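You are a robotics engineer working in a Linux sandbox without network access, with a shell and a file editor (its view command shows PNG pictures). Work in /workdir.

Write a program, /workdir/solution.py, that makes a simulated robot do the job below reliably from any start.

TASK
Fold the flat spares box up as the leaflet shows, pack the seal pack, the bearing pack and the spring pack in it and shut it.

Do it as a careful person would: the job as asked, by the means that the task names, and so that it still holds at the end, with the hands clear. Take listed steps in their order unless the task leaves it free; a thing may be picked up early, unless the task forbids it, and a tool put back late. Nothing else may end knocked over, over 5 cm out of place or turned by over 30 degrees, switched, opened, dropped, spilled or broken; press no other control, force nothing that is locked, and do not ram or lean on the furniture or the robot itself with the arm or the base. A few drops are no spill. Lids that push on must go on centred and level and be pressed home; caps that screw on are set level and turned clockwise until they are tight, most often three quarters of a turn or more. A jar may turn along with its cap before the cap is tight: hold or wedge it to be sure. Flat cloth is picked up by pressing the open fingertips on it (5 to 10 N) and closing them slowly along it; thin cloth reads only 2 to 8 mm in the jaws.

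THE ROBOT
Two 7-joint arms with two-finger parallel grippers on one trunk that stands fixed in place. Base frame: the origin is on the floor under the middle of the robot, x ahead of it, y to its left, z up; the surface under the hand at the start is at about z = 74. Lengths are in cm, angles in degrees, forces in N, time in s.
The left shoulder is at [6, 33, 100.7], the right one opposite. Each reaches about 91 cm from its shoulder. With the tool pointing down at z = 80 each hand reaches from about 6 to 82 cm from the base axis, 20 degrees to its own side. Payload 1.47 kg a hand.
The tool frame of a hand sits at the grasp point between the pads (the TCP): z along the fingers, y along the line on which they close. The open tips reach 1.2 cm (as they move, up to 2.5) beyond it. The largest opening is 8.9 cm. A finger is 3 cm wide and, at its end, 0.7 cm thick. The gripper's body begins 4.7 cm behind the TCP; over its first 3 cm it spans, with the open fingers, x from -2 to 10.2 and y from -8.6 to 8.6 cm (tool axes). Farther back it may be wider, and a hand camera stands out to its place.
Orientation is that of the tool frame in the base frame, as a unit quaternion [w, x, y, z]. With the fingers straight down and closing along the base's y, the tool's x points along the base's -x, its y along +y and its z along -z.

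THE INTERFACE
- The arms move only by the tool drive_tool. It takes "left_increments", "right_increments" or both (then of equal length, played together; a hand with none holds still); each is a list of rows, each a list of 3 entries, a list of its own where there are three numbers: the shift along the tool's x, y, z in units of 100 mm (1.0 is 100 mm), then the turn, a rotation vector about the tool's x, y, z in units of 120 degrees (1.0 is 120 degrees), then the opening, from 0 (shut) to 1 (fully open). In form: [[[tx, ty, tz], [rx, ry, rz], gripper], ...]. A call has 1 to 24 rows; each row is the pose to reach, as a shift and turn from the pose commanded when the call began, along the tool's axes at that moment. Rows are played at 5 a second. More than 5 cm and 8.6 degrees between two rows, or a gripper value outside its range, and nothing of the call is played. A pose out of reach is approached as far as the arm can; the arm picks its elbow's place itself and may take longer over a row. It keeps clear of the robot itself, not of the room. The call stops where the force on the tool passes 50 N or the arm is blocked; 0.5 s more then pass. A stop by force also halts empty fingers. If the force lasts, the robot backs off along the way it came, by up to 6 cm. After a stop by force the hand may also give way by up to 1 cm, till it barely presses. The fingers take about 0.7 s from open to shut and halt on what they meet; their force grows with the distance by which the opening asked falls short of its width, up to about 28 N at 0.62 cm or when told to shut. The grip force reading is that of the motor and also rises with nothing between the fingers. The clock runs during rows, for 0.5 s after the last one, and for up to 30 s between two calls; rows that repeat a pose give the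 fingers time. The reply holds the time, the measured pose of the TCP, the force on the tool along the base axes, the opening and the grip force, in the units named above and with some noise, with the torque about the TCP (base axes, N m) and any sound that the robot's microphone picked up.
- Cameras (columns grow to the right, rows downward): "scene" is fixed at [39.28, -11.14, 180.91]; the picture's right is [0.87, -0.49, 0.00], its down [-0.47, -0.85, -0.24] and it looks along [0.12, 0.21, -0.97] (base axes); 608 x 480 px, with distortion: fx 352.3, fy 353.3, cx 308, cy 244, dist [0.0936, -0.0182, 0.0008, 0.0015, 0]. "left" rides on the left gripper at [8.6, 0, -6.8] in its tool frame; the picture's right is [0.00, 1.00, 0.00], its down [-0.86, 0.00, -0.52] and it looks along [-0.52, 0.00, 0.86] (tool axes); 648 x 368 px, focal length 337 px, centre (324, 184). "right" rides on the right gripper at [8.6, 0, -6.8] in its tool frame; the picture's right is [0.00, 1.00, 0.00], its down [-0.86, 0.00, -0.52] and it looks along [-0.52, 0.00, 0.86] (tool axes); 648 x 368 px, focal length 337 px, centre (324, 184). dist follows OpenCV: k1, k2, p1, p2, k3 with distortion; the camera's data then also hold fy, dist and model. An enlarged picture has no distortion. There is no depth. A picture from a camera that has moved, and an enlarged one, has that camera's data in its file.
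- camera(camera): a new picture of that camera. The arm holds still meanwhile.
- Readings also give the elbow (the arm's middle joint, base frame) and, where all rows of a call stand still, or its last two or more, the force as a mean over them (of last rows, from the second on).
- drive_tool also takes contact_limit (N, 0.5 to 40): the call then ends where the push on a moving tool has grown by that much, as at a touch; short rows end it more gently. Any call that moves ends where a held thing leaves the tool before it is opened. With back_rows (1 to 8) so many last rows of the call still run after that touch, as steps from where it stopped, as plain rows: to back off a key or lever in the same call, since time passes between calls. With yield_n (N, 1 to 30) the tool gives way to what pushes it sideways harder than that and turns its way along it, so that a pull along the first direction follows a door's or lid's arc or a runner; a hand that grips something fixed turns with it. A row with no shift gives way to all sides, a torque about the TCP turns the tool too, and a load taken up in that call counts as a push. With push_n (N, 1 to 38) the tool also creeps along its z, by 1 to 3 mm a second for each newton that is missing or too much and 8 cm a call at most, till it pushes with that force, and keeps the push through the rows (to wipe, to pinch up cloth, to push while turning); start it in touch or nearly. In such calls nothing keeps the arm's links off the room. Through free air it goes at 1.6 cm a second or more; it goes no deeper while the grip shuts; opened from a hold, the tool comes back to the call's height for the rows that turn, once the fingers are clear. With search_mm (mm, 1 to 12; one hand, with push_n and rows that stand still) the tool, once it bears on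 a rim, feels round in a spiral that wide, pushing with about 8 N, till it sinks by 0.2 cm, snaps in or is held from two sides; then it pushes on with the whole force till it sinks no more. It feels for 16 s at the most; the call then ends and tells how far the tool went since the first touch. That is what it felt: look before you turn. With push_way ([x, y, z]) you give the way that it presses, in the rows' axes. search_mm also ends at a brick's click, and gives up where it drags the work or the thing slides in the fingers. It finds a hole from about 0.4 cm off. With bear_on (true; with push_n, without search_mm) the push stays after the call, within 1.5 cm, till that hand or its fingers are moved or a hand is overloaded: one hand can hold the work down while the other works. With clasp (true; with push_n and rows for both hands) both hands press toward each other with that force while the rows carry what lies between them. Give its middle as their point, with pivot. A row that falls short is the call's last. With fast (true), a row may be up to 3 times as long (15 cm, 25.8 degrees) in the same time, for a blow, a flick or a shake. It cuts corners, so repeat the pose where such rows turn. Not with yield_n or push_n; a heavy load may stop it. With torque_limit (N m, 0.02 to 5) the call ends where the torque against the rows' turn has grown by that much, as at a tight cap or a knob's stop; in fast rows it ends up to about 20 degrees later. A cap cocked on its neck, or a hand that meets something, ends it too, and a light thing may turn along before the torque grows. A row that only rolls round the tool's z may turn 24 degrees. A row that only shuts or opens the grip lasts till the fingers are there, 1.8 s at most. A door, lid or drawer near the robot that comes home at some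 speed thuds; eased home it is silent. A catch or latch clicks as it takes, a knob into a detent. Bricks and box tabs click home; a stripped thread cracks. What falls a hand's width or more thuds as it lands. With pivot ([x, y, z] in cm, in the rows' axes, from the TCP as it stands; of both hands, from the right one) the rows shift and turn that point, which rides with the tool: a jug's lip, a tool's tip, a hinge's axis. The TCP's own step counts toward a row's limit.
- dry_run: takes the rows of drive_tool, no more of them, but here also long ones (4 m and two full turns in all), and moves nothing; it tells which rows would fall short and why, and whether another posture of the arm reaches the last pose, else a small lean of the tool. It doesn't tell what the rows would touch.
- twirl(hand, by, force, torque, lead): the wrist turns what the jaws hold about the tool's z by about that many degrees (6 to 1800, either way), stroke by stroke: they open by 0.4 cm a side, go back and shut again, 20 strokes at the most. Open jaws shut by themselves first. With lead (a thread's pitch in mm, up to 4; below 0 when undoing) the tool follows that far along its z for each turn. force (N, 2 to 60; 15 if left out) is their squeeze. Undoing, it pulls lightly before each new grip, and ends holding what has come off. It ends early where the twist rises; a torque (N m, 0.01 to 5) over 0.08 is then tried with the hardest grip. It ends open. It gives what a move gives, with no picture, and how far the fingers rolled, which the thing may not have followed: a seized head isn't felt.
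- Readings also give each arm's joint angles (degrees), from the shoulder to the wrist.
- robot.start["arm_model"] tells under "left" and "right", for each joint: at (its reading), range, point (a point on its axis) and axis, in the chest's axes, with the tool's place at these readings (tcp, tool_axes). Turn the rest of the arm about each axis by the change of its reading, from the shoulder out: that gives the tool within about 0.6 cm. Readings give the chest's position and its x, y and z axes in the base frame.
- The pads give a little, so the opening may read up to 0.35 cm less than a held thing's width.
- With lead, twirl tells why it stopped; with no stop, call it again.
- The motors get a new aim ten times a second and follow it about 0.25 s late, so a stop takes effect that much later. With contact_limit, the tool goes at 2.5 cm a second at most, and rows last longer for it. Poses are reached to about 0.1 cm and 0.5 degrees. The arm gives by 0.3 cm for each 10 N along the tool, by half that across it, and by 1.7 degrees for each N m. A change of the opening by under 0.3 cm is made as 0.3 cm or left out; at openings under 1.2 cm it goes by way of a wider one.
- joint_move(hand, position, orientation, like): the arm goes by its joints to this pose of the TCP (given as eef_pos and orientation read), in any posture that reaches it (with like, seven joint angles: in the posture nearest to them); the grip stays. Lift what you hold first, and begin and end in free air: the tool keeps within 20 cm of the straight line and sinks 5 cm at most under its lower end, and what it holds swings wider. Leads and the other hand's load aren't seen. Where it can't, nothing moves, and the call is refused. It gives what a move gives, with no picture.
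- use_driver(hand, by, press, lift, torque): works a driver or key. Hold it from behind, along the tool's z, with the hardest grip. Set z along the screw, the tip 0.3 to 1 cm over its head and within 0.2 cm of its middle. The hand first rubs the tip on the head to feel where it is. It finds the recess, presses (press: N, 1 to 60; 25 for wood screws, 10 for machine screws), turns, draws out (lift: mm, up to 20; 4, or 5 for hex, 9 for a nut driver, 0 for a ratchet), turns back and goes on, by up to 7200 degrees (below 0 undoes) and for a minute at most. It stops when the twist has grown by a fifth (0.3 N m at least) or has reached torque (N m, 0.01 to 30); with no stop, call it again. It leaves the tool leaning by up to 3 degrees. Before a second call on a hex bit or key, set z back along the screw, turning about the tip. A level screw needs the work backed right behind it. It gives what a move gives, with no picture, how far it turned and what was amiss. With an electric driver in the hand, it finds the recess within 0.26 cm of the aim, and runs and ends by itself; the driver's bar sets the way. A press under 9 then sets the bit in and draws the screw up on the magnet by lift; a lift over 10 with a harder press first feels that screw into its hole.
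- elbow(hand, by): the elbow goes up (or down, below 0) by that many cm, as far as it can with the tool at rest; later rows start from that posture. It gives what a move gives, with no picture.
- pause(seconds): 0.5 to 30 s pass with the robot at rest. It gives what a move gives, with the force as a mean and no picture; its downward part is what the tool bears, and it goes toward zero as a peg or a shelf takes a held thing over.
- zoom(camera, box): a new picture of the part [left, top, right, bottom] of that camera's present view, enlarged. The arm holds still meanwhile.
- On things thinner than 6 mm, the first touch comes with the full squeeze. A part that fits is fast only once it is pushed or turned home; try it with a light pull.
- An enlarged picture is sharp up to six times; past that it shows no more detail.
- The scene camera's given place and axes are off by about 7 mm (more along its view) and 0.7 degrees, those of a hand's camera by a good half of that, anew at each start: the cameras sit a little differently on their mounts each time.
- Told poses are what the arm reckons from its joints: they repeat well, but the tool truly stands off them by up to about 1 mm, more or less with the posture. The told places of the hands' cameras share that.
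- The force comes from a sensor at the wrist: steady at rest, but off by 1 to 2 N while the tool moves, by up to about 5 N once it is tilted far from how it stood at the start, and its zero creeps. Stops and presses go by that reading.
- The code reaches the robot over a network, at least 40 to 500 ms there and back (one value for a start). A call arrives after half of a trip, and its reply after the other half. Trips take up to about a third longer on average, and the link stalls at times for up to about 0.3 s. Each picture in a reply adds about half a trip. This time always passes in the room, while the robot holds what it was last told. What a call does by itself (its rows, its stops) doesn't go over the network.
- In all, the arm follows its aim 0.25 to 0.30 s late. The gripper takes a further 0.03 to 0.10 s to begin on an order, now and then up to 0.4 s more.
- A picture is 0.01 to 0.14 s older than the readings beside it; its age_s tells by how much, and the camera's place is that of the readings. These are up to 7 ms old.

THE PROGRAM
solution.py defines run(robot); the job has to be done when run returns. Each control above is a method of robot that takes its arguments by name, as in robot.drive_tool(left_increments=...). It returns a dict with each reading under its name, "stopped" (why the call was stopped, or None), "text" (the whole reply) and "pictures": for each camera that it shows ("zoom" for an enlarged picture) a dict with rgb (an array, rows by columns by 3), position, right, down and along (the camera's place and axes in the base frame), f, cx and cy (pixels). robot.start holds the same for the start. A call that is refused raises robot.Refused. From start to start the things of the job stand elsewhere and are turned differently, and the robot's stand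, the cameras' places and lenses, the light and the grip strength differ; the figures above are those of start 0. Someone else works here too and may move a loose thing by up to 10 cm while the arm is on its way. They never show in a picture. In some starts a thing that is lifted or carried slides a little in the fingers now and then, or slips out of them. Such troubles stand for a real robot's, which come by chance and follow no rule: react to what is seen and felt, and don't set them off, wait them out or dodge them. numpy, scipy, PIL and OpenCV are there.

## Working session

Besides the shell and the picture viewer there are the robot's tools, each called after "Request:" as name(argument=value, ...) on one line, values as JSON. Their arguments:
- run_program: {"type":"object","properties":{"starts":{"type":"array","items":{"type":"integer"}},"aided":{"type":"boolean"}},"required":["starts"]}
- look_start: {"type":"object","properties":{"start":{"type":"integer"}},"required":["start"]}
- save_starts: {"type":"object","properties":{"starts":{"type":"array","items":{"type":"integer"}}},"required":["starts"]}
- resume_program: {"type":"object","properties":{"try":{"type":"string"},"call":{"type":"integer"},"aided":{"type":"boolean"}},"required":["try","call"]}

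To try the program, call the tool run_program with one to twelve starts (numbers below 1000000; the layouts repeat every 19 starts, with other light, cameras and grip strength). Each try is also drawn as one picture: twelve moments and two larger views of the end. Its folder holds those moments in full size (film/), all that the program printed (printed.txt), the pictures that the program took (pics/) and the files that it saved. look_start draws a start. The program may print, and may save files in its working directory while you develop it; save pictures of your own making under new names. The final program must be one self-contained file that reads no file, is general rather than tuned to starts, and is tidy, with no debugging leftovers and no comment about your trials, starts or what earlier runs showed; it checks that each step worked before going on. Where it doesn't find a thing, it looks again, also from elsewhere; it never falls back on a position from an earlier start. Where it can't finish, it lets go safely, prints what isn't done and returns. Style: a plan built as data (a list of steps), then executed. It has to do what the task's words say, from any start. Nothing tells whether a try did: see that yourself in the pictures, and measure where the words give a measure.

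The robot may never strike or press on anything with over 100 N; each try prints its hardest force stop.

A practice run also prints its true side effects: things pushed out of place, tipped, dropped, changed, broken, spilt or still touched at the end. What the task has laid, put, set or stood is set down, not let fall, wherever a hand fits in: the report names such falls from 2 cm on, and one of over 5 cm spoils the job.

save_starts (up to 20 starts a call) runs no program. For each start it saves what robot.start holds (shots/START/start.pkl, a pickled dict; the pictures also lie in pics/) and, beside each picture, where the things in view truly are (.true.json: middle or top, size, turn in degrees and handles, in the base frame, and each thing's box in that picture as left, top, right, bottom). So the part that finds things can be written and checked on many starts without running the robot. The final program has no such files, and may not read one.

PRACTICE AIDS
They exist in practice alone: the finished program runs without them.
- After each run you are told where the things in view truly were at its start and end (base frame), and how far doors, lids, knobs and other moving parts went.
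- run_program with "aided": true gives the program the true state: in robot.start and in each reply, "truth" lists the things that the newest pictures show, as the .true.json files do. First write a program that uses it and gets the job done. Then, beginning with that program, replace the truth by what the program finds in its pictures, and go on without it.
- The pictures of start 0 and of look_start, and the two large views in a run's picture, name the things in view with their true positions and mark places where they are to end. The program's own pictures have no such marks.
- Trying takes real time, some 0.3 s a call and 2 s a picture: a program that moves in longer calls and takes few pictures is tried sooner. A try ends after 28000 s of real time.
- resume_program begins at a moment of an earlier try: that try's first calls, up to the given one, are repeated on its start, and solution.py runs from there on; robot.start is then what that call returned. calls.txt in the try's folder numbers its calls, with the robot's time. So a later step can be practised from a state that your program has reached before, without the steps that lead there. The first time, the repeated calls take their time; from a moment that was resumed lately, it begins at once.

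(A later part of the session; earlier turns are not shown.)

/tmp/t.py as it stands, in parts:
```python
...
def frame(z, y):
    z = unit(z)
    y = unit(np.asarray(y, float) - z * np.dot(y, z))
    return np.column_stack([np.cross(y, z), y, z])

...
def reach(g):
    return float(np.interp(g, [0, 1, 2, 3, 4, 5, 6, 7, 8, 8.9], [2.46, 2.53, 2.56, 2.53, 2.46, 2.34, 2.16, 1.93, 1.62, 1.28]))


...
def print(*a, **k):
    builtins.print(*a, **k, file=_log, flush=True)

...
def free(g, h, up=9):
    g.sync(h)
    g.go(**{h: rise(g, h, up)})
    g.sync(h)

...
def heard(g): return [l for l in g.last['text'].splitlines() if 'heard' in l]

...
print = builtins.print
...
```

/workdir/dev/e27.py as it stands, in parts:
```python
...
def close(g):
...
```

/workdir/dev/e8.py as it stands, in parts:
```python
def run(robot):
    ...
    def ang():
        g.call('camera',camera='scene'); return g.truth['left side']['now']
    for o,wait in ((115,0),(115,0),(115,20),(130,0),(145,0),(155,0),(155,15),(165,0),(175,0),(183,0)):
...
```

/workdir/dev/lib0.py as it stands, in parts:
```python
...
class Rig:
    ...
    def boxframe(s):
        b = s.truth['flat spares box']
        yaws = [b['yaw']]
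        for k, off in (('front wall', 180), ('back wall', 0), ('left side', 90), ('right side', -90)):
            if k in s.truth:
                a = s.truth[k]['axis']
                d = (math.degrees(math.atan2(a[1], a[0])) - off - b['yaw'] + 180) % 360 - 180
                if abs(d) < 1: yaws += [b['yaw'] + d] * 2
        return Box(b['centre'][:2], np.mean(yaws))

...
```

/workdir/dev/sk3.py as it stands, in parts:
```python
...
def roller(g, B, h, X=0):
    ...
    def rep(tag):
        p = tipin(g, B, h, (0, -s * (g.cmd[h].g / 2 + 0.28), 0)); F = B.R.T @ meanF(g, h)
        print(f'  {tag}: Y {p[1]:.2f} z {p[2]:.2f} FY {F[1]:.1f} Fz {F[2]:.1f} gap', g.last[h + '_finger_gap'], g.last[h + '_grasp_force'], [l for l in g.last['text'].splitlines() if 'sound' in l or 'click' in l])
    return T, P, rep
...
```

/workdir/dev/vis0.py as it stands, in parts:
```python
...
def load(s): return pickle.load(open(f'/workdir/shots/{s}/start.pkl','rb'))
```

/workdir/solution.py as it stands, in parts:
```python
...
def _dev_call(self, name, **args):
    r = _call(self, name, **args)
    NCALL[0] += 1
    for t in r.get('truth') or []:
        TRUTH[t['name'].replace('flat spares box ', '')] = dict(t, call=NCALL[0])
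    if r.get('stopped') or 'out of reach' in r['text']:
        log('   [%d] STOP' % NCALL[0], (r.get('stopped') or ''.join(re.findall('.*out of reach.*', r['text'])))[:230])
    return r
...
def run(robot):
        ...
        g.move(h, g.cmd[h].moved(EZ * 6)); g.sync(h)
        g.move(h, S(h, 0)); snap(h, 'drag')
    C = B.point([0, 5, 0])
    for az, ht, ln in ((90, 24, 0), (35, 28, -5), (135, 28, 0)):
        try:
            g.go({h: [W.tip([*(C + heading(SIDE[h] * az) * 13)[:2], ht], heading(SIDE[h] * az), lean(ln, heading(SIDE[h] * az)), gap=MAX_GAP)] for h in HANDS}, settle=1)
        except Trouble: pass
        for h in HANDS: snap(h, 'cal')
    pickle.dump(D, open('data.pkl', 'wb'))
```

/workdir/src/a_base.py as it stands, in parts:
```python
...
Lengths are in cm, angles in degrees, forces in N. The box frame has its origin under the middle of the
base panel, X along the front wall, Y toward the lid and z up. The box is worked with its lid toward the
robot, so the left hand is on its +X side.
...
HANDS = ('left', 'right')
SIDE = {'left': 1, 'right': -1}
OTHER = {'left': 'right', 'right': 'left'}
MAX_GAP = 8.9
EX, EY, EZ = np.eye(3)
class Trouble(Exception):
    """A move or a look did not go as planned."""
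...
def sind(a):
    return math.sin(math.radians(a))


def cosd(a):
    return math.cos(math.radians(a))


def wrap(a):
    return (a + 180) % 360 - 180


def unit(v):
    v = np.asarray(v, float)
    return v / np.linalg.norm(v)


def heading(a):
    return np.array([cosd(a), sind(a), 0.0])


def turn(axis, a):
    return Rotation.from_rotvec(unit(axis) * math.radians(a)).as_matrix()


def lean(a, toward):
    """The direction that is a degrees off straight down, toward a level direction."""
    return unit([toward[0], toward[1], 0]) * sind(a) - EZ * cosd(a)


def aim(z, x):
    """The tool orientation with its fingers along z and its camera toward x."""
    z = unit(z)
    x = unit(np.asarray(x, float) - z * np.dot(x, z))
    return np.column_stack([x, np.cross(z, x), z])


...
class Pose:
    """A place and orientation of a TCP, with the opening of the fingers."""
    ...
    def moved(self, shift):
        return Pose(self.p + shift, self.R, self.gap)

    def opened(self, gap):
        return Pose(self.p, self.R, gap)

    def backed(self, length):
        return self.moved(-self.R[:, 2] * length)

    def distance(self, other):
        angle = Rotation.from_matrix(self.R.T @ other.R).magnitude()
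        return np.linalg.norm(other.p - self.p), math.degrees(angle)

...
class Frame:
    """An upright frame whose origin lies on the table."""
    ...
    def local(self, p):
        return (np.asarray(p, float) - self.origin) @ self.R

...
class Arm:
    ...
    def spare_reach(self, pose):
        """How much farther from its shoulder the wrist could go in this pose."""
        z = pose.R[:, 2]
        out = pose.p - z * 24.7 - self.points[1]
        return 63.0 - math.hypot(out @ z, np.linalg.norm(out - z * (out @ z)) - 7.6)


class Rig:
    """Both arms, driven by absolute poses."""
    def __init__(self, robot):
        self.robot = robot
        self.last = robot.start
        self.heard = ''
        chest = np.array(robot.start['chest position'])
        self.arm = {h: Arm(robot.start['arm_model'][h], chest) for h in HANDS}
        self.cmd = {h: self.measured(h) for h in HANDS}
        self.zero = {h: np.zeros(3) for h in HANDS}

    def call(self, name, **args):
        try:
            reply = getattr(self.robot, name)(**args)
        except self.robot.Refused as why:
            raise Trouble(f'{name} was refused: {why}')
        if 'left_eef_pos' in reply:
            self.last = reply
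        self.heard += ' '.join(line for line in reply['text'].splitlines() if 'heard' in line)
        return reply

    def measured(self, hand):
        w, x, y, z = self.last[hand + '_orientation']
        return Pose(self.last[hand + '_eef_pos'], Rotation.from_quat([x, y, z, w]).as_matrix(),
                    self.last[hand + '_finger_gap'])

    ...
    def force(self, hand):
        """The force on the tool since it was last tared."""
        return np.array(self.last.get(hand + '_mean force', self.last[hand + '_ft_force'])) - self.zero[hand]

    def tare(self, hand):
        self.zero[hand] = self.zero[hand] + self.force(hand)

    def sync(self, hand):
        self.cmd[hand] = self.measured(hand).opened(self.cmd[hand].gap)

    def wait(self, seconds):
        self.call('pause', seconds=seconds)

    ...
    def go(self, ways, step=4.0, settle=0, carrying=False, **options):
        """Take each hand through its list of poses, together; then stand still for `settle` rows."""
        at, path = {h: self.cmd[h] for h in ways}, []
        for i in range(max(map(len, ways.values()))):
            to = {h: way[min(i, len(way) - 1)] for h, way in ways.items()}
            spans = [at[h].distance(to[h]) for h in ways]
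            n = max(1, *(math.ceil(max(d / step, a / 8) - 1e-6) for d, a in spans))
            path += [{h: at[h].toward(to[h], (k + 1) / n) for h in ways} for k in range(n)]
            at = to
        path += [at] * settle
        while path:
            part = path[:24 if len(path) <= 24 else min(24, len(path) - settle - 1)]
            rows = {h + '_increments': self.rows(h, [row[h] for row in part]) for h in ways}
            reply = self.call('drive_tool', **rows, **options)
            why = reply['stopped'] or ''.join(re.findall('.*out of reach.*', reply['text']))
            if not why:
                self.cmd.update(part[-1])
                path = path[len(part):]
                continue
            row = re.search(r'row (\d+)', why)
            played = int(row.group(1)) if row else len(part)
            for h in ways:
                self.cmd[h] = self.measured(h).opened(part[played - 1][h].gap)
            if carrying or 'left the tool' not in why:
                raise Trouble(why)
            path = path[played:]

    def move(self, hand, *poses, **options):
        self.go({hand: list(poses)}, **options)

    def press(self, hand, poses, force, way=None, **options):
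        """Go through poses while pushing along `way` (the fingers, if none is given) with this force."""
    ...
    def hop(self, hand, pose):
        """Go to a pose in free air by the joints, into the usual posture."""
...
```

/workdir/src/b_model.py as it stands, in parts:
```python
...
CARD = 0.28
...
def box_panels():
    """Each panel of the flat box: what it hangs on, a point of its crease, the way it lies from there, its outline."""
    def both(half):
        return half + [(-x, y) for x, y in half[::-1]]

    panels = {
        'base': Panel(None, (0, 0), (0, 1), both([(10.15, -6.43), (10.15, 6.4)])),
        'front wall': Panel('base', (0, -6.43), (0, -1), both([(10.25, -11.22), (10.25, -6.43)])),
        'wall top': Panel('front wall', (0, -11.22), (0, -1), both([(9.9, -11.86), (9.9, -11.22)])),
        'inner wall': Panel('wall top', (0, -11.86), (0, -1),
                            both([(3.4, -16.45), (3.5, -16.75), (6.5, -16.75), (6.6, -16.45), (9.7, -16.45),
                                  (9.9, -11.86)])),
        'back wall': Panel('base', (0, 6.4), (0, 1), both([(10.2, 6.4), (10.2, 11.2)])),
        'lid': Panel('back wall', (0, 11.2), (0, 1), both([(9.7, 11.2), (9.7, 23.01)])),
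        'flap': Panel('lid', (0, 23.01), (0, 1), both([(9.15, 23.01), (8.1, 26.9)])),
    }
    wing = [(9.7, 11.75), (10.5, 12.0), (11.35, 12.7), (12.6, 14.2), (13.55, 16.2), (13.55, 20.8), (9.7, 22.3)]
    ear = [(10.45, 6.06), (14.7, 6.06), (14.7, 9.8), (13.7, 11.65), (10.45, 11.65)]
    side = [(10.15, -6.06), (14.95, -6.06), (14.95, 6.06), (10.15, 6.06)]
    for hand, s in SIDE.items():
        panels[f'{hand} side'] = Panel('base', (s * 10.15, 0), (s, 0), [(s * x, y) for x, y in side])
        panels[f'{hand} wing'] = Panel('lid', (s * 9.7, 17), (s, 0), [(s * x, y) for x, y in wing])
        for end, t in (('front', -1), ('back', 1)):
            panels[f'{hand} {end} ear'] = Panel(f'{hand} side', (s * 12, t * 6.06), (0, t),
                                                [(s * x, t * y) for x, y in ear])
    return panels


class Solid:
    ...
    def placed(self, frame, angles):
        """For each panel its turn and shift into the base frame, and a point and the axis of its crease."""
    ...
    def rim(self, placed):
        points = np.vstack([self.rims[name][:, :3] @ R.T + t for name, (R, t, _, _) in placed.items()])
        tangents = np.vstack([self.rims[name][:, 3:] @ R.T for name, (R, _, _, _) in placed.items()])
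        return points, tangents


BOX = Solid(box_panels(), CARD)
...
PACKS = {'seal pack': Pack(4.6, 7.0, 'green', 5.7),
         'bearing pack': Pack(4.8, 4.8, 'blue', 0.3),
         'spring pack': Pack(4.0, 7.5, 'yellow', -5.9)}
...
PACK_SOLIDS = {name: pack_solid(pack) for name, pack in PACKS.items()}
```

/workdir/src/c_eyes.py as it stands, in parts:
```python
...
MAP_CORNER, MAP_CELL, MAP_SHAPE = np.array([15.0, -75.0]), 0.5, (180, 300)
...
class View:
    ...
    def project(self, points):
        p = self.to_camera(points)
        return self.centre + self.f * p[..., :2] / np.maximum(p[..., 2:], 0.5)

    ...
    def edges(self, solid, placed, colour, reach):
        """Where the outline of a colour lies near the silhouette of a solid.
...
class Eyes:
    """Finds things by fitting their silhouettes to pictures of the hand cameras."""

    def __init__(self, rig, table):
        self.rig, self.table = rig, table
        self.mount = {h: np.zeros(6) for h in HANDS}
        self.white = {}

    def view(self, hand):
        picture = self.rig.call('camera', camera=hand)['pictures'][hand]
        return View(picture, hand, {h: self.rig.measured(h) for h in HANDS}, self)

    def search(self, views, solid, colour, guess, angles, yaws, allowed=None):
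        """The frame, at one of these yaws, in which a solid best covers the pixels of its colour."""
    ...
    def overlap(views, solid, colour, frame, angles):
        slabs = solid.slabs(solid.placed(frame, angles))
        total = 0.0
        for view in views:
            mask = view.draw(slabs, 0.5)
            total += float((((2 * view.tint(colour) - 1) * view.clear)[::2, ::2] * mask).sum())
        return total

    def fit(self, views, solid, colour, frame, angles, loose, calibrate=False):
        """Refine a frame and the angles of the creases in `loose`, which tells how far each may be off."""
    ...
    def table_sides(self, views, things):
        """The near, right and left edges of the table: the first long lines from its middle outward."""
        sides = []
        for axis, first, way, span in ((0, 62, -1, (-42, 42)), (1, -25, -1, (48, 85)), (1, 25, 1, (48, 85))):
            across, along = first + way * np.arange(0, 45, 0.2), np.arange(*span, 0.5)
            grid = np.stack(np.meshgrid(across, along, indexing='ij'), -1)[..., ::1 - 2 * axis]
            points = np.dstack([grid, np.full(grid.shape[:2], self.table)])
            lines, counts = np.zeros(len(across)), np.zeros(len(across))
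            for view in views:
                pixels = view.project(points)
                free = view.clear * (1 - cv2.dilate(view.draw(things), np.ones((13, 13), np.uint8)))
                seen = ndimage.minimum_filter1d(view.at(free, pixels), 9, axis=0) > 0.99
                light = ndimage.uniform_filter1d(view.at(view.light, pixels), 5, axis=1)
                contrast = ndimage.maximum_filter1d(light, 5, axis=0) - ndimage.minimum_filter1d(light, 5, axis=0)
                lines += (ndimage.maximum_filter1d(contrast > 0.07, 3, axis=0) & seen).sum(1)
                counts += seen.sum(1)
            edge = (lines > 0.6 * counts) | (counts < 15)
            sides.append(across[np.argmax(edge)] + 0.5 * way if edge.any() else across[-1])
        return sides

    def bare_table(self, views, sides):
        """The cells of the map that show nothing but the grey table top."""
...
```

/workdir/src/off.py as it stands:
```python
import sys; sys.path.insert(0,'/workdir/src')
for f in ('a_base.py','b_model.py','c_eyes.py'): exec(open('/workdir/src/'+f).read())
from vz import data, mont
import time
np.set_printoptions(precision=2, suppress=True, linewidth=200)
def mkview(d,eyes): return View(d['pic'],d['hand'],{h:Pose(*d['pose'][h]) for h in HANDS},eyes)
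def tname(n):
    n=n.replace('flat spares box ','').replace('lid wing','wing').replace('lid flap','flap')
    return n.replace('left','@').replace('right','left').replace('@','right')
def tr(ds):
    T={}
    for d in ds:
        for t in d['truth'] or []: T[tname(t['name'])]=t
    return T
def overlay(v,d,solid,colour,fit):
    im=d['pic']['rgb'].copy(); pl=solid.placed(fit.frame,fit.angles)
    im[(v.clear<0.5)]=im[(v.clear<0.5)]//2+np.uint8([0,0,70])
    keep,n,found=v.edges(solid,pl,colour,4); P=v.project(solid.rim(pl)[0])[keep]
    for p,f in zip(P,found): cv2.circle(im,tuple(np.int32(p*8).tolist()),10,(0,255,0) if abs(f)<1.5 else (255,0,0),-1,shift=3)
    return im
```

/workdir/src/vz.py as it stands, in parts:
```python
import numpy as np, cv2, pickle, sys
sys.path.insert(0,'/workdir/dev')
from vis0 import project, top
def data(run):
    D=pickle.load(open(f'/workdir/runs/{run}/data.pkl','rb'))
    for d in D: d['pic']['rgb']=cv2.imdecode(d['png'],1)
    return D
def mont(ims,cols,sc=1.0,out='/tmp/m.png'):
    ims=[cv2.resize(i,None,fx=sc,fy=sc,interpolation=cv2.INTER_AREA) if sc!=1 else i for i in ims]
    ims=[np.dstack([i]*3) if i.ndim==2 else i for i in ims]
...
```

View /tmp/m.png

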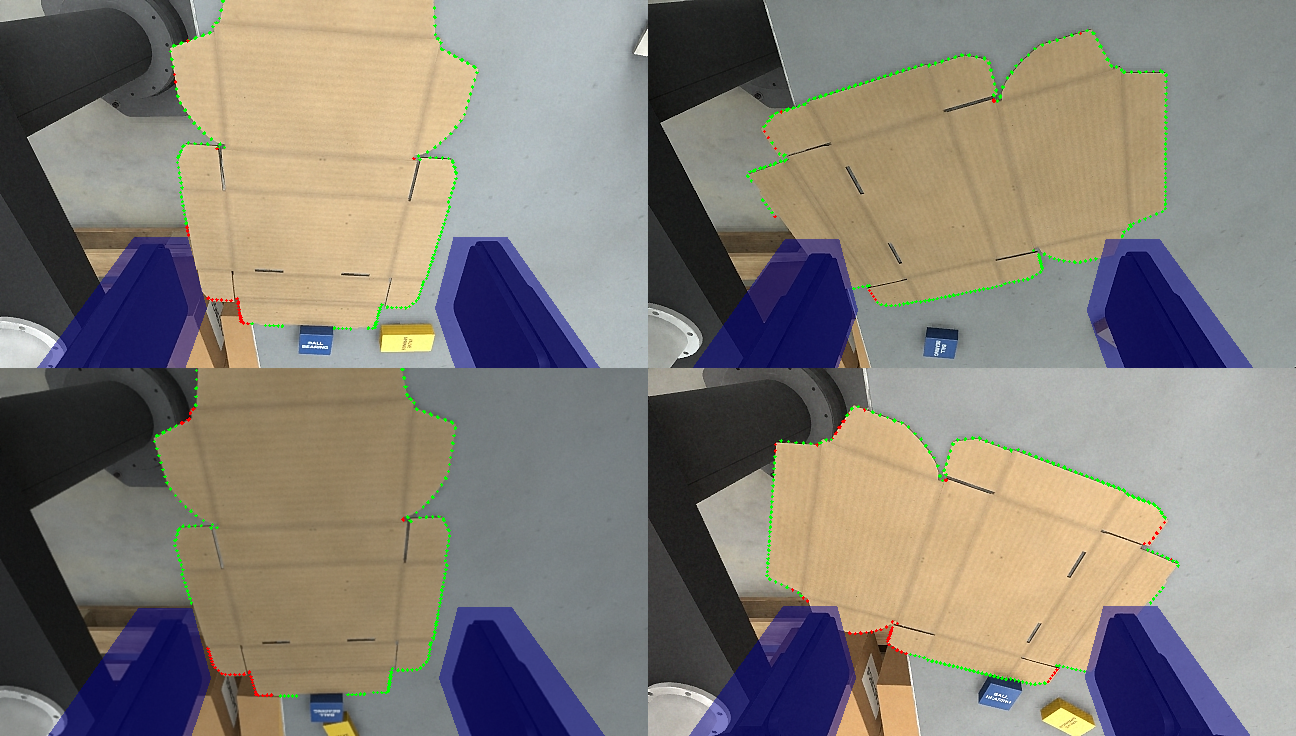

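View /tmp/n.png

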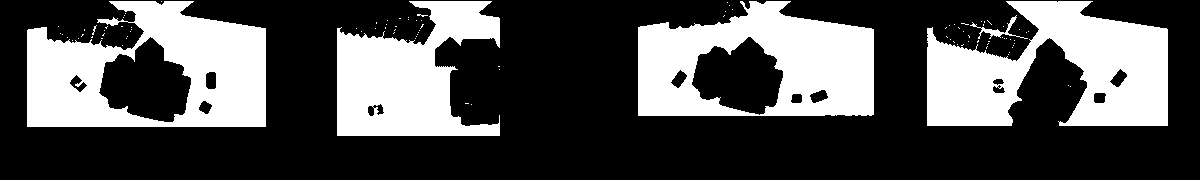

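```bash
cd /workdir/src; python3 - <<'E'
s=open('c_eyes.py').read()
s=s.replace("edge = (lines > 0.6 * counts) | (counts < 15)","unseen = np.maximum.accumulate(counts[::-1])[::-1] < 15\n            edge = (lines > 0.6 * np.maximum(counts, 25)) | unseen")
open('c_eyes.py','w').write(s)
E
cat > res.py <<'E'
from off import *
from collections import defaultdict
R=defaultdict(list)
flat=np.vstack([r[:,:3] for r in BOX.rims.values()]); tang=np.vstack([r[:,3:] for r in BOX.rims.values()])
for r in ('051_start3','051_start8','051_start14','051_start13'):
    D=data(r); eyes=Eyes(None,74.0); [mkview(d,eyes) for d in D[:2]]
    C=[d for d in D if d['tag']=='cal']; V=[mkview(d,eyes) for d in C]; b=tr(C)['flat spares box']
    F=eyes.fit(V,BOX,'card',Frame(*b['centre'][:2],74,b['yaw']),{},{},calibrate=True); F=eyes.fit(V,BOX,'card',F.frame,{},{},calibrate=True)
    print(F.frame.origin[:2]-b['centre'][:2],round(wrap(F.frame.yaw-b['yaw']),2),round(F.share,2),[(m[:3],np.degrees(m[3:])) for m in eyes.mount.values()])
    pl=BOX.placed(F.frame,{}); P=BOX.rim(pl)[0]
    for v in V:
        keep,n,found=v.edges(BOX,pl,'card',6)
        for k,nn,f in zip(keep,n,found):
            if np.isnan(f): continue
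            o=F.frame.R@np.array([tang[k][1],-tang[k][0],0]); sc=abs((v.project(P[k]+0.01*o)-v.project(P[k]))@nn)*100
            x,y,z=flat[k]; name=BOX.owner[k].replace('left ','').replace('right ',''); ang=round(math.degrees(math.atan2(tang[k][1],tang[k][0]*np.sign(x)))%180)
            R[name,ang%180].append((f/sc,abs(x),y,z,f))
for k in sorted(R):
    a=np.array(R[k]); 
    if len(a)>15: print(k,len(a),'top %.2f'%np.median(a[a[:,3]>0.1,0]),'bottom %.2f'%np.median(a[a[:,3]<0.1,0]),'sd px %.2f'%np.std(a[:,4]),'at',a[:,1:3].mean(0))
E
python3 res.py 2>/dev/null
```

```text
[0.05 0.06] -0.15 0.88 [(array([-0.06, -0.24, -0.89]), array([ 0.34, -0.21, -0.5 ])), (array([ 0.24, -0.04,  0.21]), array([ 0.01, -0.36, -0.06]))]
[-0.08 -0.01] -0.07 0.93 [(array([ 0.02,  0.1 , -0.4 ]), array([ 0.45,  0.32, -0.49])), (array([ 0.38, -0.41, -0.29]), array([ 0.01, -0.2 ,  0.36]))]
[0.02 0.05] -0.13 0.89 [(array([-0.  ,  0.27, -0.28]), array([0.52, 0.16, 0.29])), (array([-0.5 ,  0.26, -0.22]), array([-0.29, -0.36,  0.33]))]
[0.13 0.15] -0.36 0.86 [(array([ 0.21, -0.01, -0.01]), array([0.24, 0.02, 0.03])), (array([-0.5 , -0.79, -0.39]), array([-0.24,  0.21,  0.34]))]
('back ear', 0) 274 top 0.04 bottom 0.00 sd px 0.69 at [12.25 11.65]
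('back ear', 90) 436 top 0.00 bottom -0.00 sd px 0.44 at [14.35  8.2 ]
('back ear', 118) 197 top -0.03 bottom -0.02 sd px 0.55 at [14.2  10.73]
('back wall', 0) 22 top 0.19 bottom 0.14 sd px 0.79 at [ 9.9 11.2]
('flap', 0) 590 top -0.02 bottom 0.03 sd px 0.66 at [ 4.  26.9]
('flap', 105) 314 top -0.02 bottom -0.01 sd px 0.69 at [ 8.65 24.85]
('front ear', 0) 230 top 0.32 bottom 0.36 sd px 1.52 at [ 12.07 -11.65]
('front ear', 62) 109 top 0.11 bottom 0.11 sd px 0.80 at [ 14.2  -10.72]
('front ear', 90) 287 top 0.04 bottom 0.03 sd px 0.67 at [14.45 -8.03]
('inner wall', 0) 240 top -0.06 bottom -0.06 sd px 1.28 at [  5.8  -16.69]
('inner wall', 88) 280 top -0.05 bottom -0.04 sd px 0.49 at [  9.81 -13.98]
('lid', 0) 59 top 0.03 bottom 0.06 sd px 0.69 at [ 9.4  23.01]
('lid', 90) 102 top 0.08 bottom 0.09 sd px 0.74 at [ 9.7  18.09]
('side', 90) 1303 top -0.04 bottom -0.05 sd px 0.64 at [14.95  0.09]
('wall top', 90) 33 top -0.02 bottom -0.04 sd px 0.57 at [  9.9  -11.54]
('wing', 17) 35 top -0.02 bottom -0.03 sd px 0.59 at [10.1  11.88]
('wing', 39) 57 top 0.04 bottom 0.04 sd px 0.54 at [10.92 12.35]
('wing', 50) 200 top 0.05 bottom 0.05 sd px 0.64 at [11.98 13.45]
('wing', 65) 200 top 0.04 bottom 0.04 sd px 0.57 at [13.08 15.2 ]
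('wing', 90) 405 top 0.07 bottom 0.07 sd px 0.61 at [13.55 18.39]
('wing', 159) 320 top 0.00 bottom 0.04 sd px 0.73 at [11.56 21.57]
```

```bash
cd /workdir/src; python3 - <<'E'
s=open('b_model.py').read()
s=s.replace('''both([(3.4, -16.45), (3.5, -16.75), (6.5, -16.75), (6.6, -16.45), (9.7, -16.45),
                                  (9.9, -11.86)])),''','''both([(3.4, -16.38), (3.5, -16.7), (6.5, -16.7), (6.6, -16.38), (9.68, -16.38),
                                  (9.86, -11.86)])),''')
s=s.replace("[(9.7, 11.75), (10.5, 12.0), (11.35, 12.7), (12.6, 14.2), (13.55, 16.2), (13.55, 20.8), (9.7, 22.3)]","[(9.7, 11.75), (10.5, 12.0), (11.38, 12.68), (12.64, 14.17), (13.6, 16.2), (13.6, 20.8), (9.7, 22.3)]")
s=s.replace("    ear = [(10.45, 6.06), (14.7, 6.06), (14.7, 9.8), (13.7, 11.65), (10.45, 11.65)]\n","")
s=s.replace("(14.95, -6.06), (14.95, 6.06)","(14.9, -6.06), (14.9, 6.06)")
s=s.replace('''        for end, t in (('front', -1), ('back', 1)):
''','''        for end, t, tip in (('front', -1, 12.0), ('back', 1, 11.67)):
            ear = [(10.45, 6.06), (14.71, 6.06), (14.71, tip - 1.95), (13.68, tip), (10.45, tip)]
''')
s=s.replace("both([(9.7, 11.2), (9.7, 23.01)])","both([(9.78, 11.2), (9.78, 23.01)])")
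open('b_model.py','w').write(s)
E
python3 res.py 2>/dev/null | head -12
cat > d_job.py <<'E'


# ---------------------------------------------------------------- the job

MIDDLE = np.array([0, 4.0, 0])
MAP_X, MAP_Y = np.indices(MAP_SHAPE) * MAP_CELL + MAP_CORNER[:, None, None]


def footprint(slabs):
    """The cells of the map that lie under convex blocks."""
    mask = np.zeros(MAP_SHAPE, np.uint8)
    for slab in slabs:
        cells = (slab[:, :2] - MAP_CORNER)[:, ::-1] / MAP_CELL
        cv2.fillConvexPoly(mask, cv2.convexHull(np.int32(cells * 8)), 1, shift=3)
    return mask > 0


def room(free):
    """For each cell of the map, how far it is from the nearest cell that is not free."""
    return ndimage.distance_transform_edt(free) * MAP_CELL


def cell(point):
    return tuple(np.clip(np.round((point[:2] - MAP_CORNER) / MAP_CELL), 0, np.array(MAP_SHAPE) - 1).astype(int))


def lid_axes(wall, lid):
    """The lid's crease in the box frame, the way along the lid and the way into it, for these crease angles."""
    a = wall + lid
    return (np.array([0, 6.4 + 4.8 * cosd(wall), CARD / 2 + 4.8 * sind(wall)]),
            np.array([0, cosd(a), sind(a)]), np.array([0, -sind(a), cosd(a)]))


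class Job:
    """What is known of the table, the box and the packs, and the moves that work on them."""

    def __init__(self, robot):
        self.rig = Rig(robot)
        self.eyes = Eyes(self.rig, TABLE)
        self.box, self.angles, self.loose = None, {}, {}
        self.packs, self.packed = {}, set()
        self.sides = self.bare = self.station = None
        self.holder = None

    # ------------------------------------------------------------ looking

    @property
    def table(self):
        return Frame(0, 0, self.eyes.table, 0)

    def box_slabs(self, frame=None):
        return BOX.slabs(BOX.placed(frame or self.box, self.angles))

    def pack_slabs(self, name):
        return PACK_SOLIDS[name].slabs(PACK_SOLIDS[name].placed(self.packs[name], {}))

    def on_table(self, margin=0.0):
        near, right, left = self.sides
        return (MAP_X > near + margin) & (MAP_Y > right + margin) & (MAP_Y < left - margin)

    def overview(self, ahead=56):
        """Pictures of the whole table from high up on both sides."""
        self.let_go()
        views = []
        for y, outward in ((34, 0), (42, 22)):
            self.rig.go({h: [self.table.tip([ahead, s * y, 34], s * EY, lean(outward, s * EY), MAX_GAP)]
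                         for h, s in SIDE.items()}, settle=1)
            views += [self.eyes.view(h) for h in HANDS]
        return views

    def fit_box(self, views, frame, folded=()):
        """Fit the box near a frame; the creases in `folded` may stand at any angle."""
        angles = dict(self.angles)
        for name in folded:
            angles[name] = max(np.arange(0.0, 125, 5), key=lambda a: (
                self.eyes.overlap(views, BOX, 'card', frame, {**angles, name: a}) - 0.5 * abs(a - self.angles[name])))
        return self.eyes.fit(views, BOX, 'card', frame, angles, self.loose)

    def find_box(self, views, folded=()):
        """Take the box's place and angles from these pictures, if they show it; it may have been moved."""
        fits = [self.fit_box(views, self.box, folded)] if self.box else []
        if not fits or fits[0].share < 0.7:
            guess = self.box or Frame(55, 0, self.eyes.table, 0)
            frame = self.eyes.search(views, BOX, 'card', guess, self.angles, guess.yaw + np.arange(0, 360, 6))
            fits.append(self.fit_box(views, frame, folded))
        fit = max(fits, key=lambda f: f.count)
        if fit.share < 0.45 or fit.count < 60:
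            return False
        self.box, self.angles = fit.frame, fit.angles
        return True

    def look(self, **expected):
        """Find the box from where the hands are, else from above. Name the creases just folded with their angles."""
        expected = {name.replace('_', ' '): angle for name, angle in expected.items()}
        self.angles.update(expected)
        self.loose.update(dict.fromkeys(expected, 6.0))
        if self.find_box([self.eyes.view(h) for h in HANDS], expected):
            return
        held = self.holder
        if not self.find_box(self.overview(), list(self.loose)):
            raise Trouble('the box is not to be seen')
        self.watch(*HANDS)
        if held:
            raise Trouble('the box had to be let go to be seen')

    def find_pack(self, name, views):
        """Take a pack's place from these pictures, if they show it."""
        solid, colour = PACK_SOLIDS[name], PACKS[name].colour
        guess = self.packs.get(name) or Frame(55, 0, 0, 0)
        frame = self.eyes.search(views, solid, colour, Frame(*guess.origin[:2], self.eyes.table, 0), {},
                                 range(0, 180, 15), self.on_table())
        if footprint(self.box_slabs())[cell(frame.origin)]:
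            frame.origin[2] += CARD
        fit = self.eyes.fit(views, solid, colour, frame, {}, {})
        if fit.share < 0.45 or fit.count < 15:
            return False
        self.packs[name] = fit.frame
        return True

    def find_packs(self, names):
        """Look over the whole table for packs, again from elsewhere for those that are missed."""
        for ahead in (56, 44, 66):
            views = self.overview(ahead)
            names = [name for name in names if not self.find_pack(name, views)]
            if not names:
                return views
        raise Trouble(f'the {names[0]} is not to be seen')

    # ------------------------------------------------------------ small moves

    def raised(self, hand, height):
        """The hand's pose, lifted straight up till its fingertips are that high over the table."""
        return self.rig.cmd[hand].moved(EZ * max(0, self.eyes.table + height - self.rig.tip(hand)[2]))

    def watch(self, *hands):
        """Lift these hands to where their cameras see the whole box."""
        height = 29 if self.angles.get('back wall', 0) > 15 else 22
        self.rig.go({h: [self.raised(h, 9), self.box.tip([SIDE[h] * 14, 5, height], SIDE[h] * EX)] for h in hands},
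                    settle=1)

    def release(self):
        """Take the hand that pins the box off it."""
        if self.holder:
            hand, self.holder = self.holder[0], None
            self.rig.sync(hand)
            self.rig.move(hand, self.raised(hand, 9))
            self.rig.sync(hand)
            self.watch(hand)

    def let_go(self):
        """Open the fingers a little and draw both hands back along them and up, clear of everything."""
        self.holder = None
        for hand in sorted(HANDS, key=lambda h: -self.rig.tip(h)[2]):
            self.rig.sync(hand)
            pose = self.rig.cmd[hand]
            if self.rig.tip(hand)[2] < self.eyes.table + 20:
                if self.rig.gap(hand) > 0.15:
                    pose = pose.opened(min(self.rig.gap(hand) + 1.2, MAX_GAP))
                    self.rig.move(hand, pose, settle=2)
                self.rig.move(hand, pose.moved(EZ * 4 - pose.R[:, 2] * 3), step=2)
                self.rig.move(hand, self.raised(hand, 22))
                self.rig.sync(hand)

    def land(self, hand, pose):
        """Lower a fingertip till it touches near a pose; gives how far over that pose it touched."""
        self.rig.move(hand, pose.moved(EZ * 0.6), settle=3)
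        self.rig.tare(hand)
        for rise in np.arange(0.15, -1.5, -0.15):
            self.rig.move(hand, pose.moved(EZ * rise), settle=2)
            push = self.rig.force(hand)[2]
            if push > 1.5:
                return rise + push / 30
        raise Trouble('the finger found no table under it')

    def hold(self, hand, X, Y, bearing=0, tilt=15):
        """Pin the base of the box to the table with one shut hand."""
        if self.holder == (hand, X, Y):
            return
        self.release()
        out = np.array([SIDE[hand] * cosd(bearing), sind(bearing), 0])

        def tip(height):
            return self.box.tip([X, Y, height], out, lean(tilt, -out), at=(1.5, 0, 0))

        self.rig.move(hand, tip(12), tip(6.5), settle=2)
        self.rig.tare(hand)
        self.rig.move(hand, tip(0.7), contact_limit=6)
        self.rig.press(hand, [self.rig.cmd[hand]] * 6, 28, way=-EZ, bear_on=True)
        self.holder = hand, X, Y
        self.look()
        if np.linalg.norm(self.box.local(self.rig.tip(hand, (1.5, 0, 0))) - [X, Y, CARD]) > 1.5:
            raise Trouble('the box was not where the hand came down')

    # ------------------------------------------------------------ packs

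    def grasps(self, name):
        """The ways to take a pack across its width, best first, as hand and tool orientation."""
        frame, pack = self.packs[name], PACKS[name]
        others = [slab for other in self.packs if other != name for slab in self.pack_slabs(other)]
        walls = [slab for slab in self.box_slabs() if np.ptp(slab[:, 2]) > 1 and slab[:, 2].min() < frame.origin[2] + 2]
        space = room(~footprint(others + walls))
        options = []
        for hand, arm in self.rig.arm.items():
            out = unit((frame.origin - arm.points[1]) * [1, 1, 0])
            for a in range(90, 450, 90 if pack.width == pack.length else 180):
                x = heading(frame.yaw + a)
                fingers = [frame.origin + np.cross(EZ, x) * s * (pack.width / 2 + 1) + x * t
                           for s in (1, -1) for t in (1, -1)]
                tight = max(0, 1.2 - min(space[cell(p)] for p in fingers))
                for tilt, toward in ((0, out), (8, out), (15, x * (x @ out)), (28, x * (x @ out))):
                    R = aim(lean(tilt, toward + 1e-6), x)
                    spare = min(arm.spare_reach(Pose(frame.origin + EZ * z, R, 0)) for z in (3, 12))
                    if spare > 0:
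                        options.append((tilt + 20 * tight - 3 * x @ out - min(spare, 25) / 2, hand, R))
        if not options:
            raise Trouble(f'the {name} is out of reach')
        return [option[1:] for option in sorted(options, key=lambda option: option[0])]

    @staticmethod
    def grip_pose(frame, R, height, gap):
        """The pose with the lowest corner of the fingertips that high over the foot of a pack in this frame."""
        low = 1.5 * abs(R[2, 0]) + 3 * abs(R[2, 1])
        return Pose(frame.origin + EZ * (0.35 + low + height) - R[:, 2] * 2.45, R, gap)

    def pick(self, name):
        """Take a pack and lift it a little. Gives the hand and its orientation in the frame of the pack."""
        width = PACKS[name].width
        for _ in range(4):
            hand, R = self.grasps(name)[0]
            aimed = self.packs[name]
            inside = footprint(self.box_slabs())[cell(aimed.origin)]
            gap = width + (1.2 if inside else 2.6)
            self.stand_aside(OTHER[hand])
            self.rig.move(hand, self.raised(hand, 22), self.grip_pose(aimed, R, 14, gap),
                          self.grip_pose(aimed, R, 8, gap), settle=2)
            if not self.find_pack(name, [self.eyes.view(hand)]):
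                self.find_packs([name])
            elif np.linalg.norm(self.packs[name].origin - aimed.origin) < 1.5:
                break
        else:
            raise Trouble(f'the {name} does not stay in one place')
        frame = self.packs[name]
        R = turn(EZ, wrap(4 * (frame.yaw - aimed.yaw)) / 4) @ R
        self.rig.move(hand, self.grip_pose(frame, R, 5.5 if inside else 2.5, gap), settle=1)
        self.rig.move(hand, self.grip_pose(frame, R, 0, gap), contact_limit=6)
        self.rig.move(hand, self.grip_pose(frame, R, 0, width - 0.3), settle=2)
        if self.rig.gap(hand) < width - 0.45 or self.rig.gap(hand) > width + 0.5 or not self.gripping(hand):
            raise Trouble(f'the fingers missed the {name}')
        yaw = math.degrees(math.atan2(R[1, 1], R[0, 1]))
        return hand, turn(EZ, -yaw) @ R

    def gripping(self, hand):
        return self.rig.last[hand + '_grasp_force'] > 3

    def stand_aside(self, hand):
        s = SIDE[hand]
        aside = self.table.tip([48, s * 36, 28], s * EY)
        if self.rig.cmd[hand].distance(aside)[0] > 15:
            self.rig.move(hand, self.raised(hand, 22), aside)

    def carry(self, name, hand, hold, route):
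        """Carry a held pack along (frame, height) stops, set it down at the last frame and let go of it."""
        width = PACKS[name].width
        poses = [self.grip_pose(frame, frame.R @ hold, height, width - 0.3) for frame, height in route]
        end = route[-1][0]
        self.rig.move(hand, *poses, step=3, settle=1, carrying=True)
        if not self.gripping(hand):
            raise Trouble(f'the {name} slipped out')
        down = self.grip_pose(end, end.R @ hold, 0, width - 0.3)
        try:
            self.rig.move(hand, down, step=1, carrying=True, contact_limit=5)
        except Trouble:
            if self.rig.cmd[hand].p[2] - down.p[2] > 1.2:
                raise
        self.packs[name] = end
        down = self.rig.cmd[hand].opened(width + 0.8)
        self.rig.move(hand, down, settle=2)
        self.rig.move(hand, down.moved(EZ * 9), settle=1)

    def held_frame(self, name, hand):
        """The frame of a pack that was just taken, turned as the fingers close."""
        y = self.rig.cmd[hand].R[:, 1]
        return Frame(*self.packs[name].origin, math.degrees(math.atan2(y[1], y[0])))

    def height_over(self, name, start, end):
        """How high a pack has to be carried between two places to pass over all that lies between."""
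        height = 1.0
        for slab in self.box_slabs() + [s for other in self.packs if other != name for s in self.pack_slabs(other)]:
            space = room(~footprint([slab]))
            if min(space[cell(start + (end - start) * t)] for t in np.linspace(0, 1, 30)) < 5:
                height = max(height, slab[:, 2].max() - self.eyes.table + 0.7)
        return height

    # ------------------------------------------------------------ making room

    def survey(self):
        """Find the box, the table's edges and the packs, and choose where to fold."""
        for hand, s in SIDE.items():
            self.rig.hop(hand, self.table.tip([52, s * 34, 34], s * EY, gap=MAX_GAP))
        views = self.overview()
        if not self.find_box(views):
            views += self.overview(44) + self.overview(66)
            if not self.find_box(views):
                return False
        self.sides = self.eyes.table_sides(views, self.box_slabs())
        self.bare = self.eyes.bare_table(views, self.sides)
        missed = [name for name in PACKS if not self.find_pack(name, views)]
        if missed:
            self.find_packs(missed)
        covered = self.box_slabs() + [slab for name in PACKS for slab in self.pack_slabs(name)]
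        self.bare |= (room(~footprint(covered)) < 2.5) & self.on_table()
        self.station = Frame(max(52.0, self.sides[0] + 8), -9, self.eyes.table, 90)
        return True

    def route(self):
        """The frames that the flat box is dragged through: over to the station, round, and into place."""
        if abs(wrap(self.station.yaw - self.box.yaw)) < 15:
            return [self.station]
        centre = self.station.point(MIDDLE)
        centre[0] = max(centre[0], self.sides[0] + 10)
        return [Frame(*(centre - turn(EZ, yaw) @ MIDDLE), yaw) for yaw in (self.box.yaw, 90)] + [self.station]

    def work_area(self):
        """The cells that the box sweeps on its route and that the fingers need around it."""
        slabs, frames = [], [self.box] + self.route()
        for a, b in zip(frames, frames[1:]):
            for t in np.linspace(0, 1, 25):
                yaw = a.yaw + t * wrap(b.yaw - a.yaw)
                middle = a.point(MIDDLE) * (1 - t) + b.point(MIDDLE) * t
                slabs += self.box_slabs(Frame(*(middle - turn(EZ, yaw) @ MIDDLE), yaw))
        slabs.append(self.station.point([(x, y, 0) for x in (-19, 19) for y in (-12, 12)]))
        return footprint(slabs)

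    def in_the_way(self, name, area):
        upright = abs(self.grasps(name)[0][1][2, 2]) > 0.999
        return room(~area)[footprint(self.pack_slabs(name))].min() < 1.5 or not upright

    def parking(self, name, hand, hold, area):
        """The nearest free place and turn for a pack outside the work area."""
        start, pack = self.held_frame(name, hand), PACKS[name]
        others = footprint([slab for other in self.packs if other != name for slab in self.pack_slabs(other)])
        radius = math.hypot(pack.width, pack.length) / 2
        space = np.minimum.reduce([room(~area) - 1.5, room(self.bare) - 0.5, room(~others) - 2]) - radius
        shoulder = self.rig.arm[hand].points[1]
        span = np.hypot(MAP_X - shoulder[0], MAP_Y - shoulder[1])
        cost = np.hypot(MAP_X - start.origin[0], MAP_Y - start.origin[1]) + 25 * np.clip(1 - space, 0, None)
        cost[(span > 66) | (span < 30) | (space < -1.5)] = np.inf
        best = np.unravel_index(np.argmin(cost), MAP_SHAPE)
        if not np.isfinite(cost[best]):
            return None
        return Frame(MAP_X[best], MAP_Y[best], self.eyes.table, start.yaw)

    def clear_packs(self):
        """Set aside the packs that lie where the box is to be turned and folded, or too far off."""
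        area = self.work_area()
        for name in sorted(PACKS, key=lambda n: -abs(self.packs[n].origin[1] - self.station.origin[1])):
            if self.in_the_way(name, area):
                hand, hold = self.pick(name)
                start, end = self.held_frame(name, hand), self.parking(name, hand, hold, area)
                if end is None:
                    raise Trouble(f'there is no room for the {name}')
                height = self.height_over(name, start.origin, end.origin)
                self.carry(name, hand, hold, [(start, height), (end, height)])
        self.find_box(self.find_packs(list(PACKS)))
        area = self.work_area()
        return not any(room(~area)[footprint(self.pack_slabs(name))].min() < 0.5 for name in PACKS)

    def drag(self, goal):
        """One stroke toward a frame, with a fingertip of each hand pressed on the box."""
        middle = self.box.point(MIDDLE)
        shift = (goal.point(MIDDLE) - middle) * 1.05
        spin = float(np.clip(wrap(goal.yaw - self.box.yaw) * 1.35, -50, 50))
        flat = [slab for slab in self.box_slabs() if np.ptp(slab[:, 2]) < 1]
        inland = room(ndimage.binary_closing(footprint(flat))) > 1.8
        arms = {}
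        for hand, s in SIDE.items():
            way = heading(90 * s - spin / 2)
            spots = [way * r for r in np.arange(5, 17, 0.5) if inland[cell(middle + way * r)]]
            if not spots:
                raise Trouble('the box offers no place to drag it by')
            arms[hand] = spots[-1]

        def tip(hand, t, height):
            point = middle + shift * t + turn(EZ, spin * t) @ arms[hand]
            return self.table.tip([*point[:2], height], heading(60 * SIDE[hand] + spin * (t - 0.5)))

        self.rig.go({h: [tip(h, 0, 10), tip(h, 0, 2.5)] for h in HANDS}, settle=1)
        self.rig.go({h: [tip(h, 0, 0.55)] for h in HANDS}, contact_limit=8)
        self.rig.go({h: [self.rig.cmd[h]] * 3 for h in HANDS}, push_n=4)
        heights = {h: self.rig.tip(h)[2] - self.eyes.table for h in HANDS}
        for hand in HANDS:
            self.rig.sync(hand)
        self.rig.go({h: [tip(h, t, heights[h]) for t in np.linspace(0, 1, 15)[1:]] for h in HANDS}, push_n=4)
        for hand in HANDS:
            self.rig.sync(hand)
        self.rig.go({h: [self.raised(h, 5)] for h in HANDS})
        for hand in HANDS:
            self.rig.sync(hand)
        yaw = self.box.yaw + spin / 1.35
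        self.box = Frame(*(middle + shift / 1.05 - turn(EZ, yaw) @ MIDDLE), yaw)
        middle = self.box.point(MIDDLE)
        self.rig.go({h: [self.table.tip([middle[0], middle[1] + s * 16, 27], s * EY)] for h, s in SIDE.items()},
                    settle=1)
        self.look()

    def bring_box(self):
        """Drag the flat box to the station, its lid toward the robot."""
        def off(goal):
            return np.linalg.norm(goal.point(MIDDLE) - self.box.point(MIDDLE)), abs(wrap(goal.yaw - self.box.yaw))

        for _ in range(16):
            route = self.route()
            if len(route) == 1 and off(route[0])[0] < 0.9 and off(route[0])[1] < 2.5:
                return True
            self.drag(route[0] if len(route) == 1 or off(route[0])[0] > 5 else route[1])
        return False

    def calibrate(self):
        """Learn how the hand cameras sit on their mounts from pictures of the flat box from all round."""
        views, middle = [], self.box.point(MIDDLE)
        for bearing, height in ((45, 22), (135, 30), (90, 14), (90, 24)):
            self.rig.go({h: [self.table.tip(middle * [1, 1, 0] + heading(s * bearing) * [5, 15, 0] + EZ * height,
                                            heading(s * bearing))] for h, s in SIDE.items()}, settle=2)
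            views += [self.eyes.view(h) for h in HANDS]
            if not self.find_box(views[-2:]):
                return False
        for _ in range(2):
            fit = self.eyes.fit(views, BOX, 'card', self.box, {}, {}, calibrate=True)
            self.box = fit.frame
        if fit.share < 0.75:
            self.eyes.mount = {h: np.zeros(6) for h in HANDS}
        self.watch(*HANDS)
        return fit.share >= 0.75
E
cat > e_fold.py <<'E'

    # ------------------------------------------------------------ the tray

    def fold_side(self, hand):
        """Catch a side by its edge, lift it, and bend it well past upright so that it springs back to there."""
        s, name = SIDE[hand], f'{hand} side'
        self.hold(OTHER[hand], -3 * s, 0)

        def tip(out, up):
            return self.box.tip([s * (10.15 + out), 0, up], s * EX, at=(-1.5, 0, 0))

        def arc(a, radius, off=0.15):
            return tip(radius * cosd(a) + off * sind(a), radius * sind(a) - off * cosd(a))

        self.rig.move(hand, tip(5.8, 9))
        if self.angles.get(name, 0) < 25:
            floor = self.land(hand, tip(5.8, 0))
            self.rig.move(hand, tip(5.4, floor), tip(3.5, floor), step=0.5, settle=2)
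            lift = (1.5, 3, 5, 8, 11, 15, 20, 25, 32, 39, 46, 53, 62)
            self.rig.move(hand, *[tip(3.5 * cosd(a), floor + 4.15 * sind(a)) for a in lift], settle=2)
            self.rig.move(hand, arc(55, 5.1, 0), tip(5.6, 2))
        over = 143 if self.angles.get(name, 0) < 60 else 155
        self.rig.move(hand, tip(5.6, 0.6))
        self.rig.move(hand, tip(1.2, 0.8), tip(0.3, 2.9), arc(100, 3.6), arc(120, 3.6), arc(over, 3.6), step=0.8)
        self.rig.wait(15)
        self.rig.move(hand, arc(115, 3.6), arc(95, 3.6), tip(1.8, 3.4), tip(1.8, 7), step=1.2)
        self.watch(hand)
        self.look(**{name: 82})
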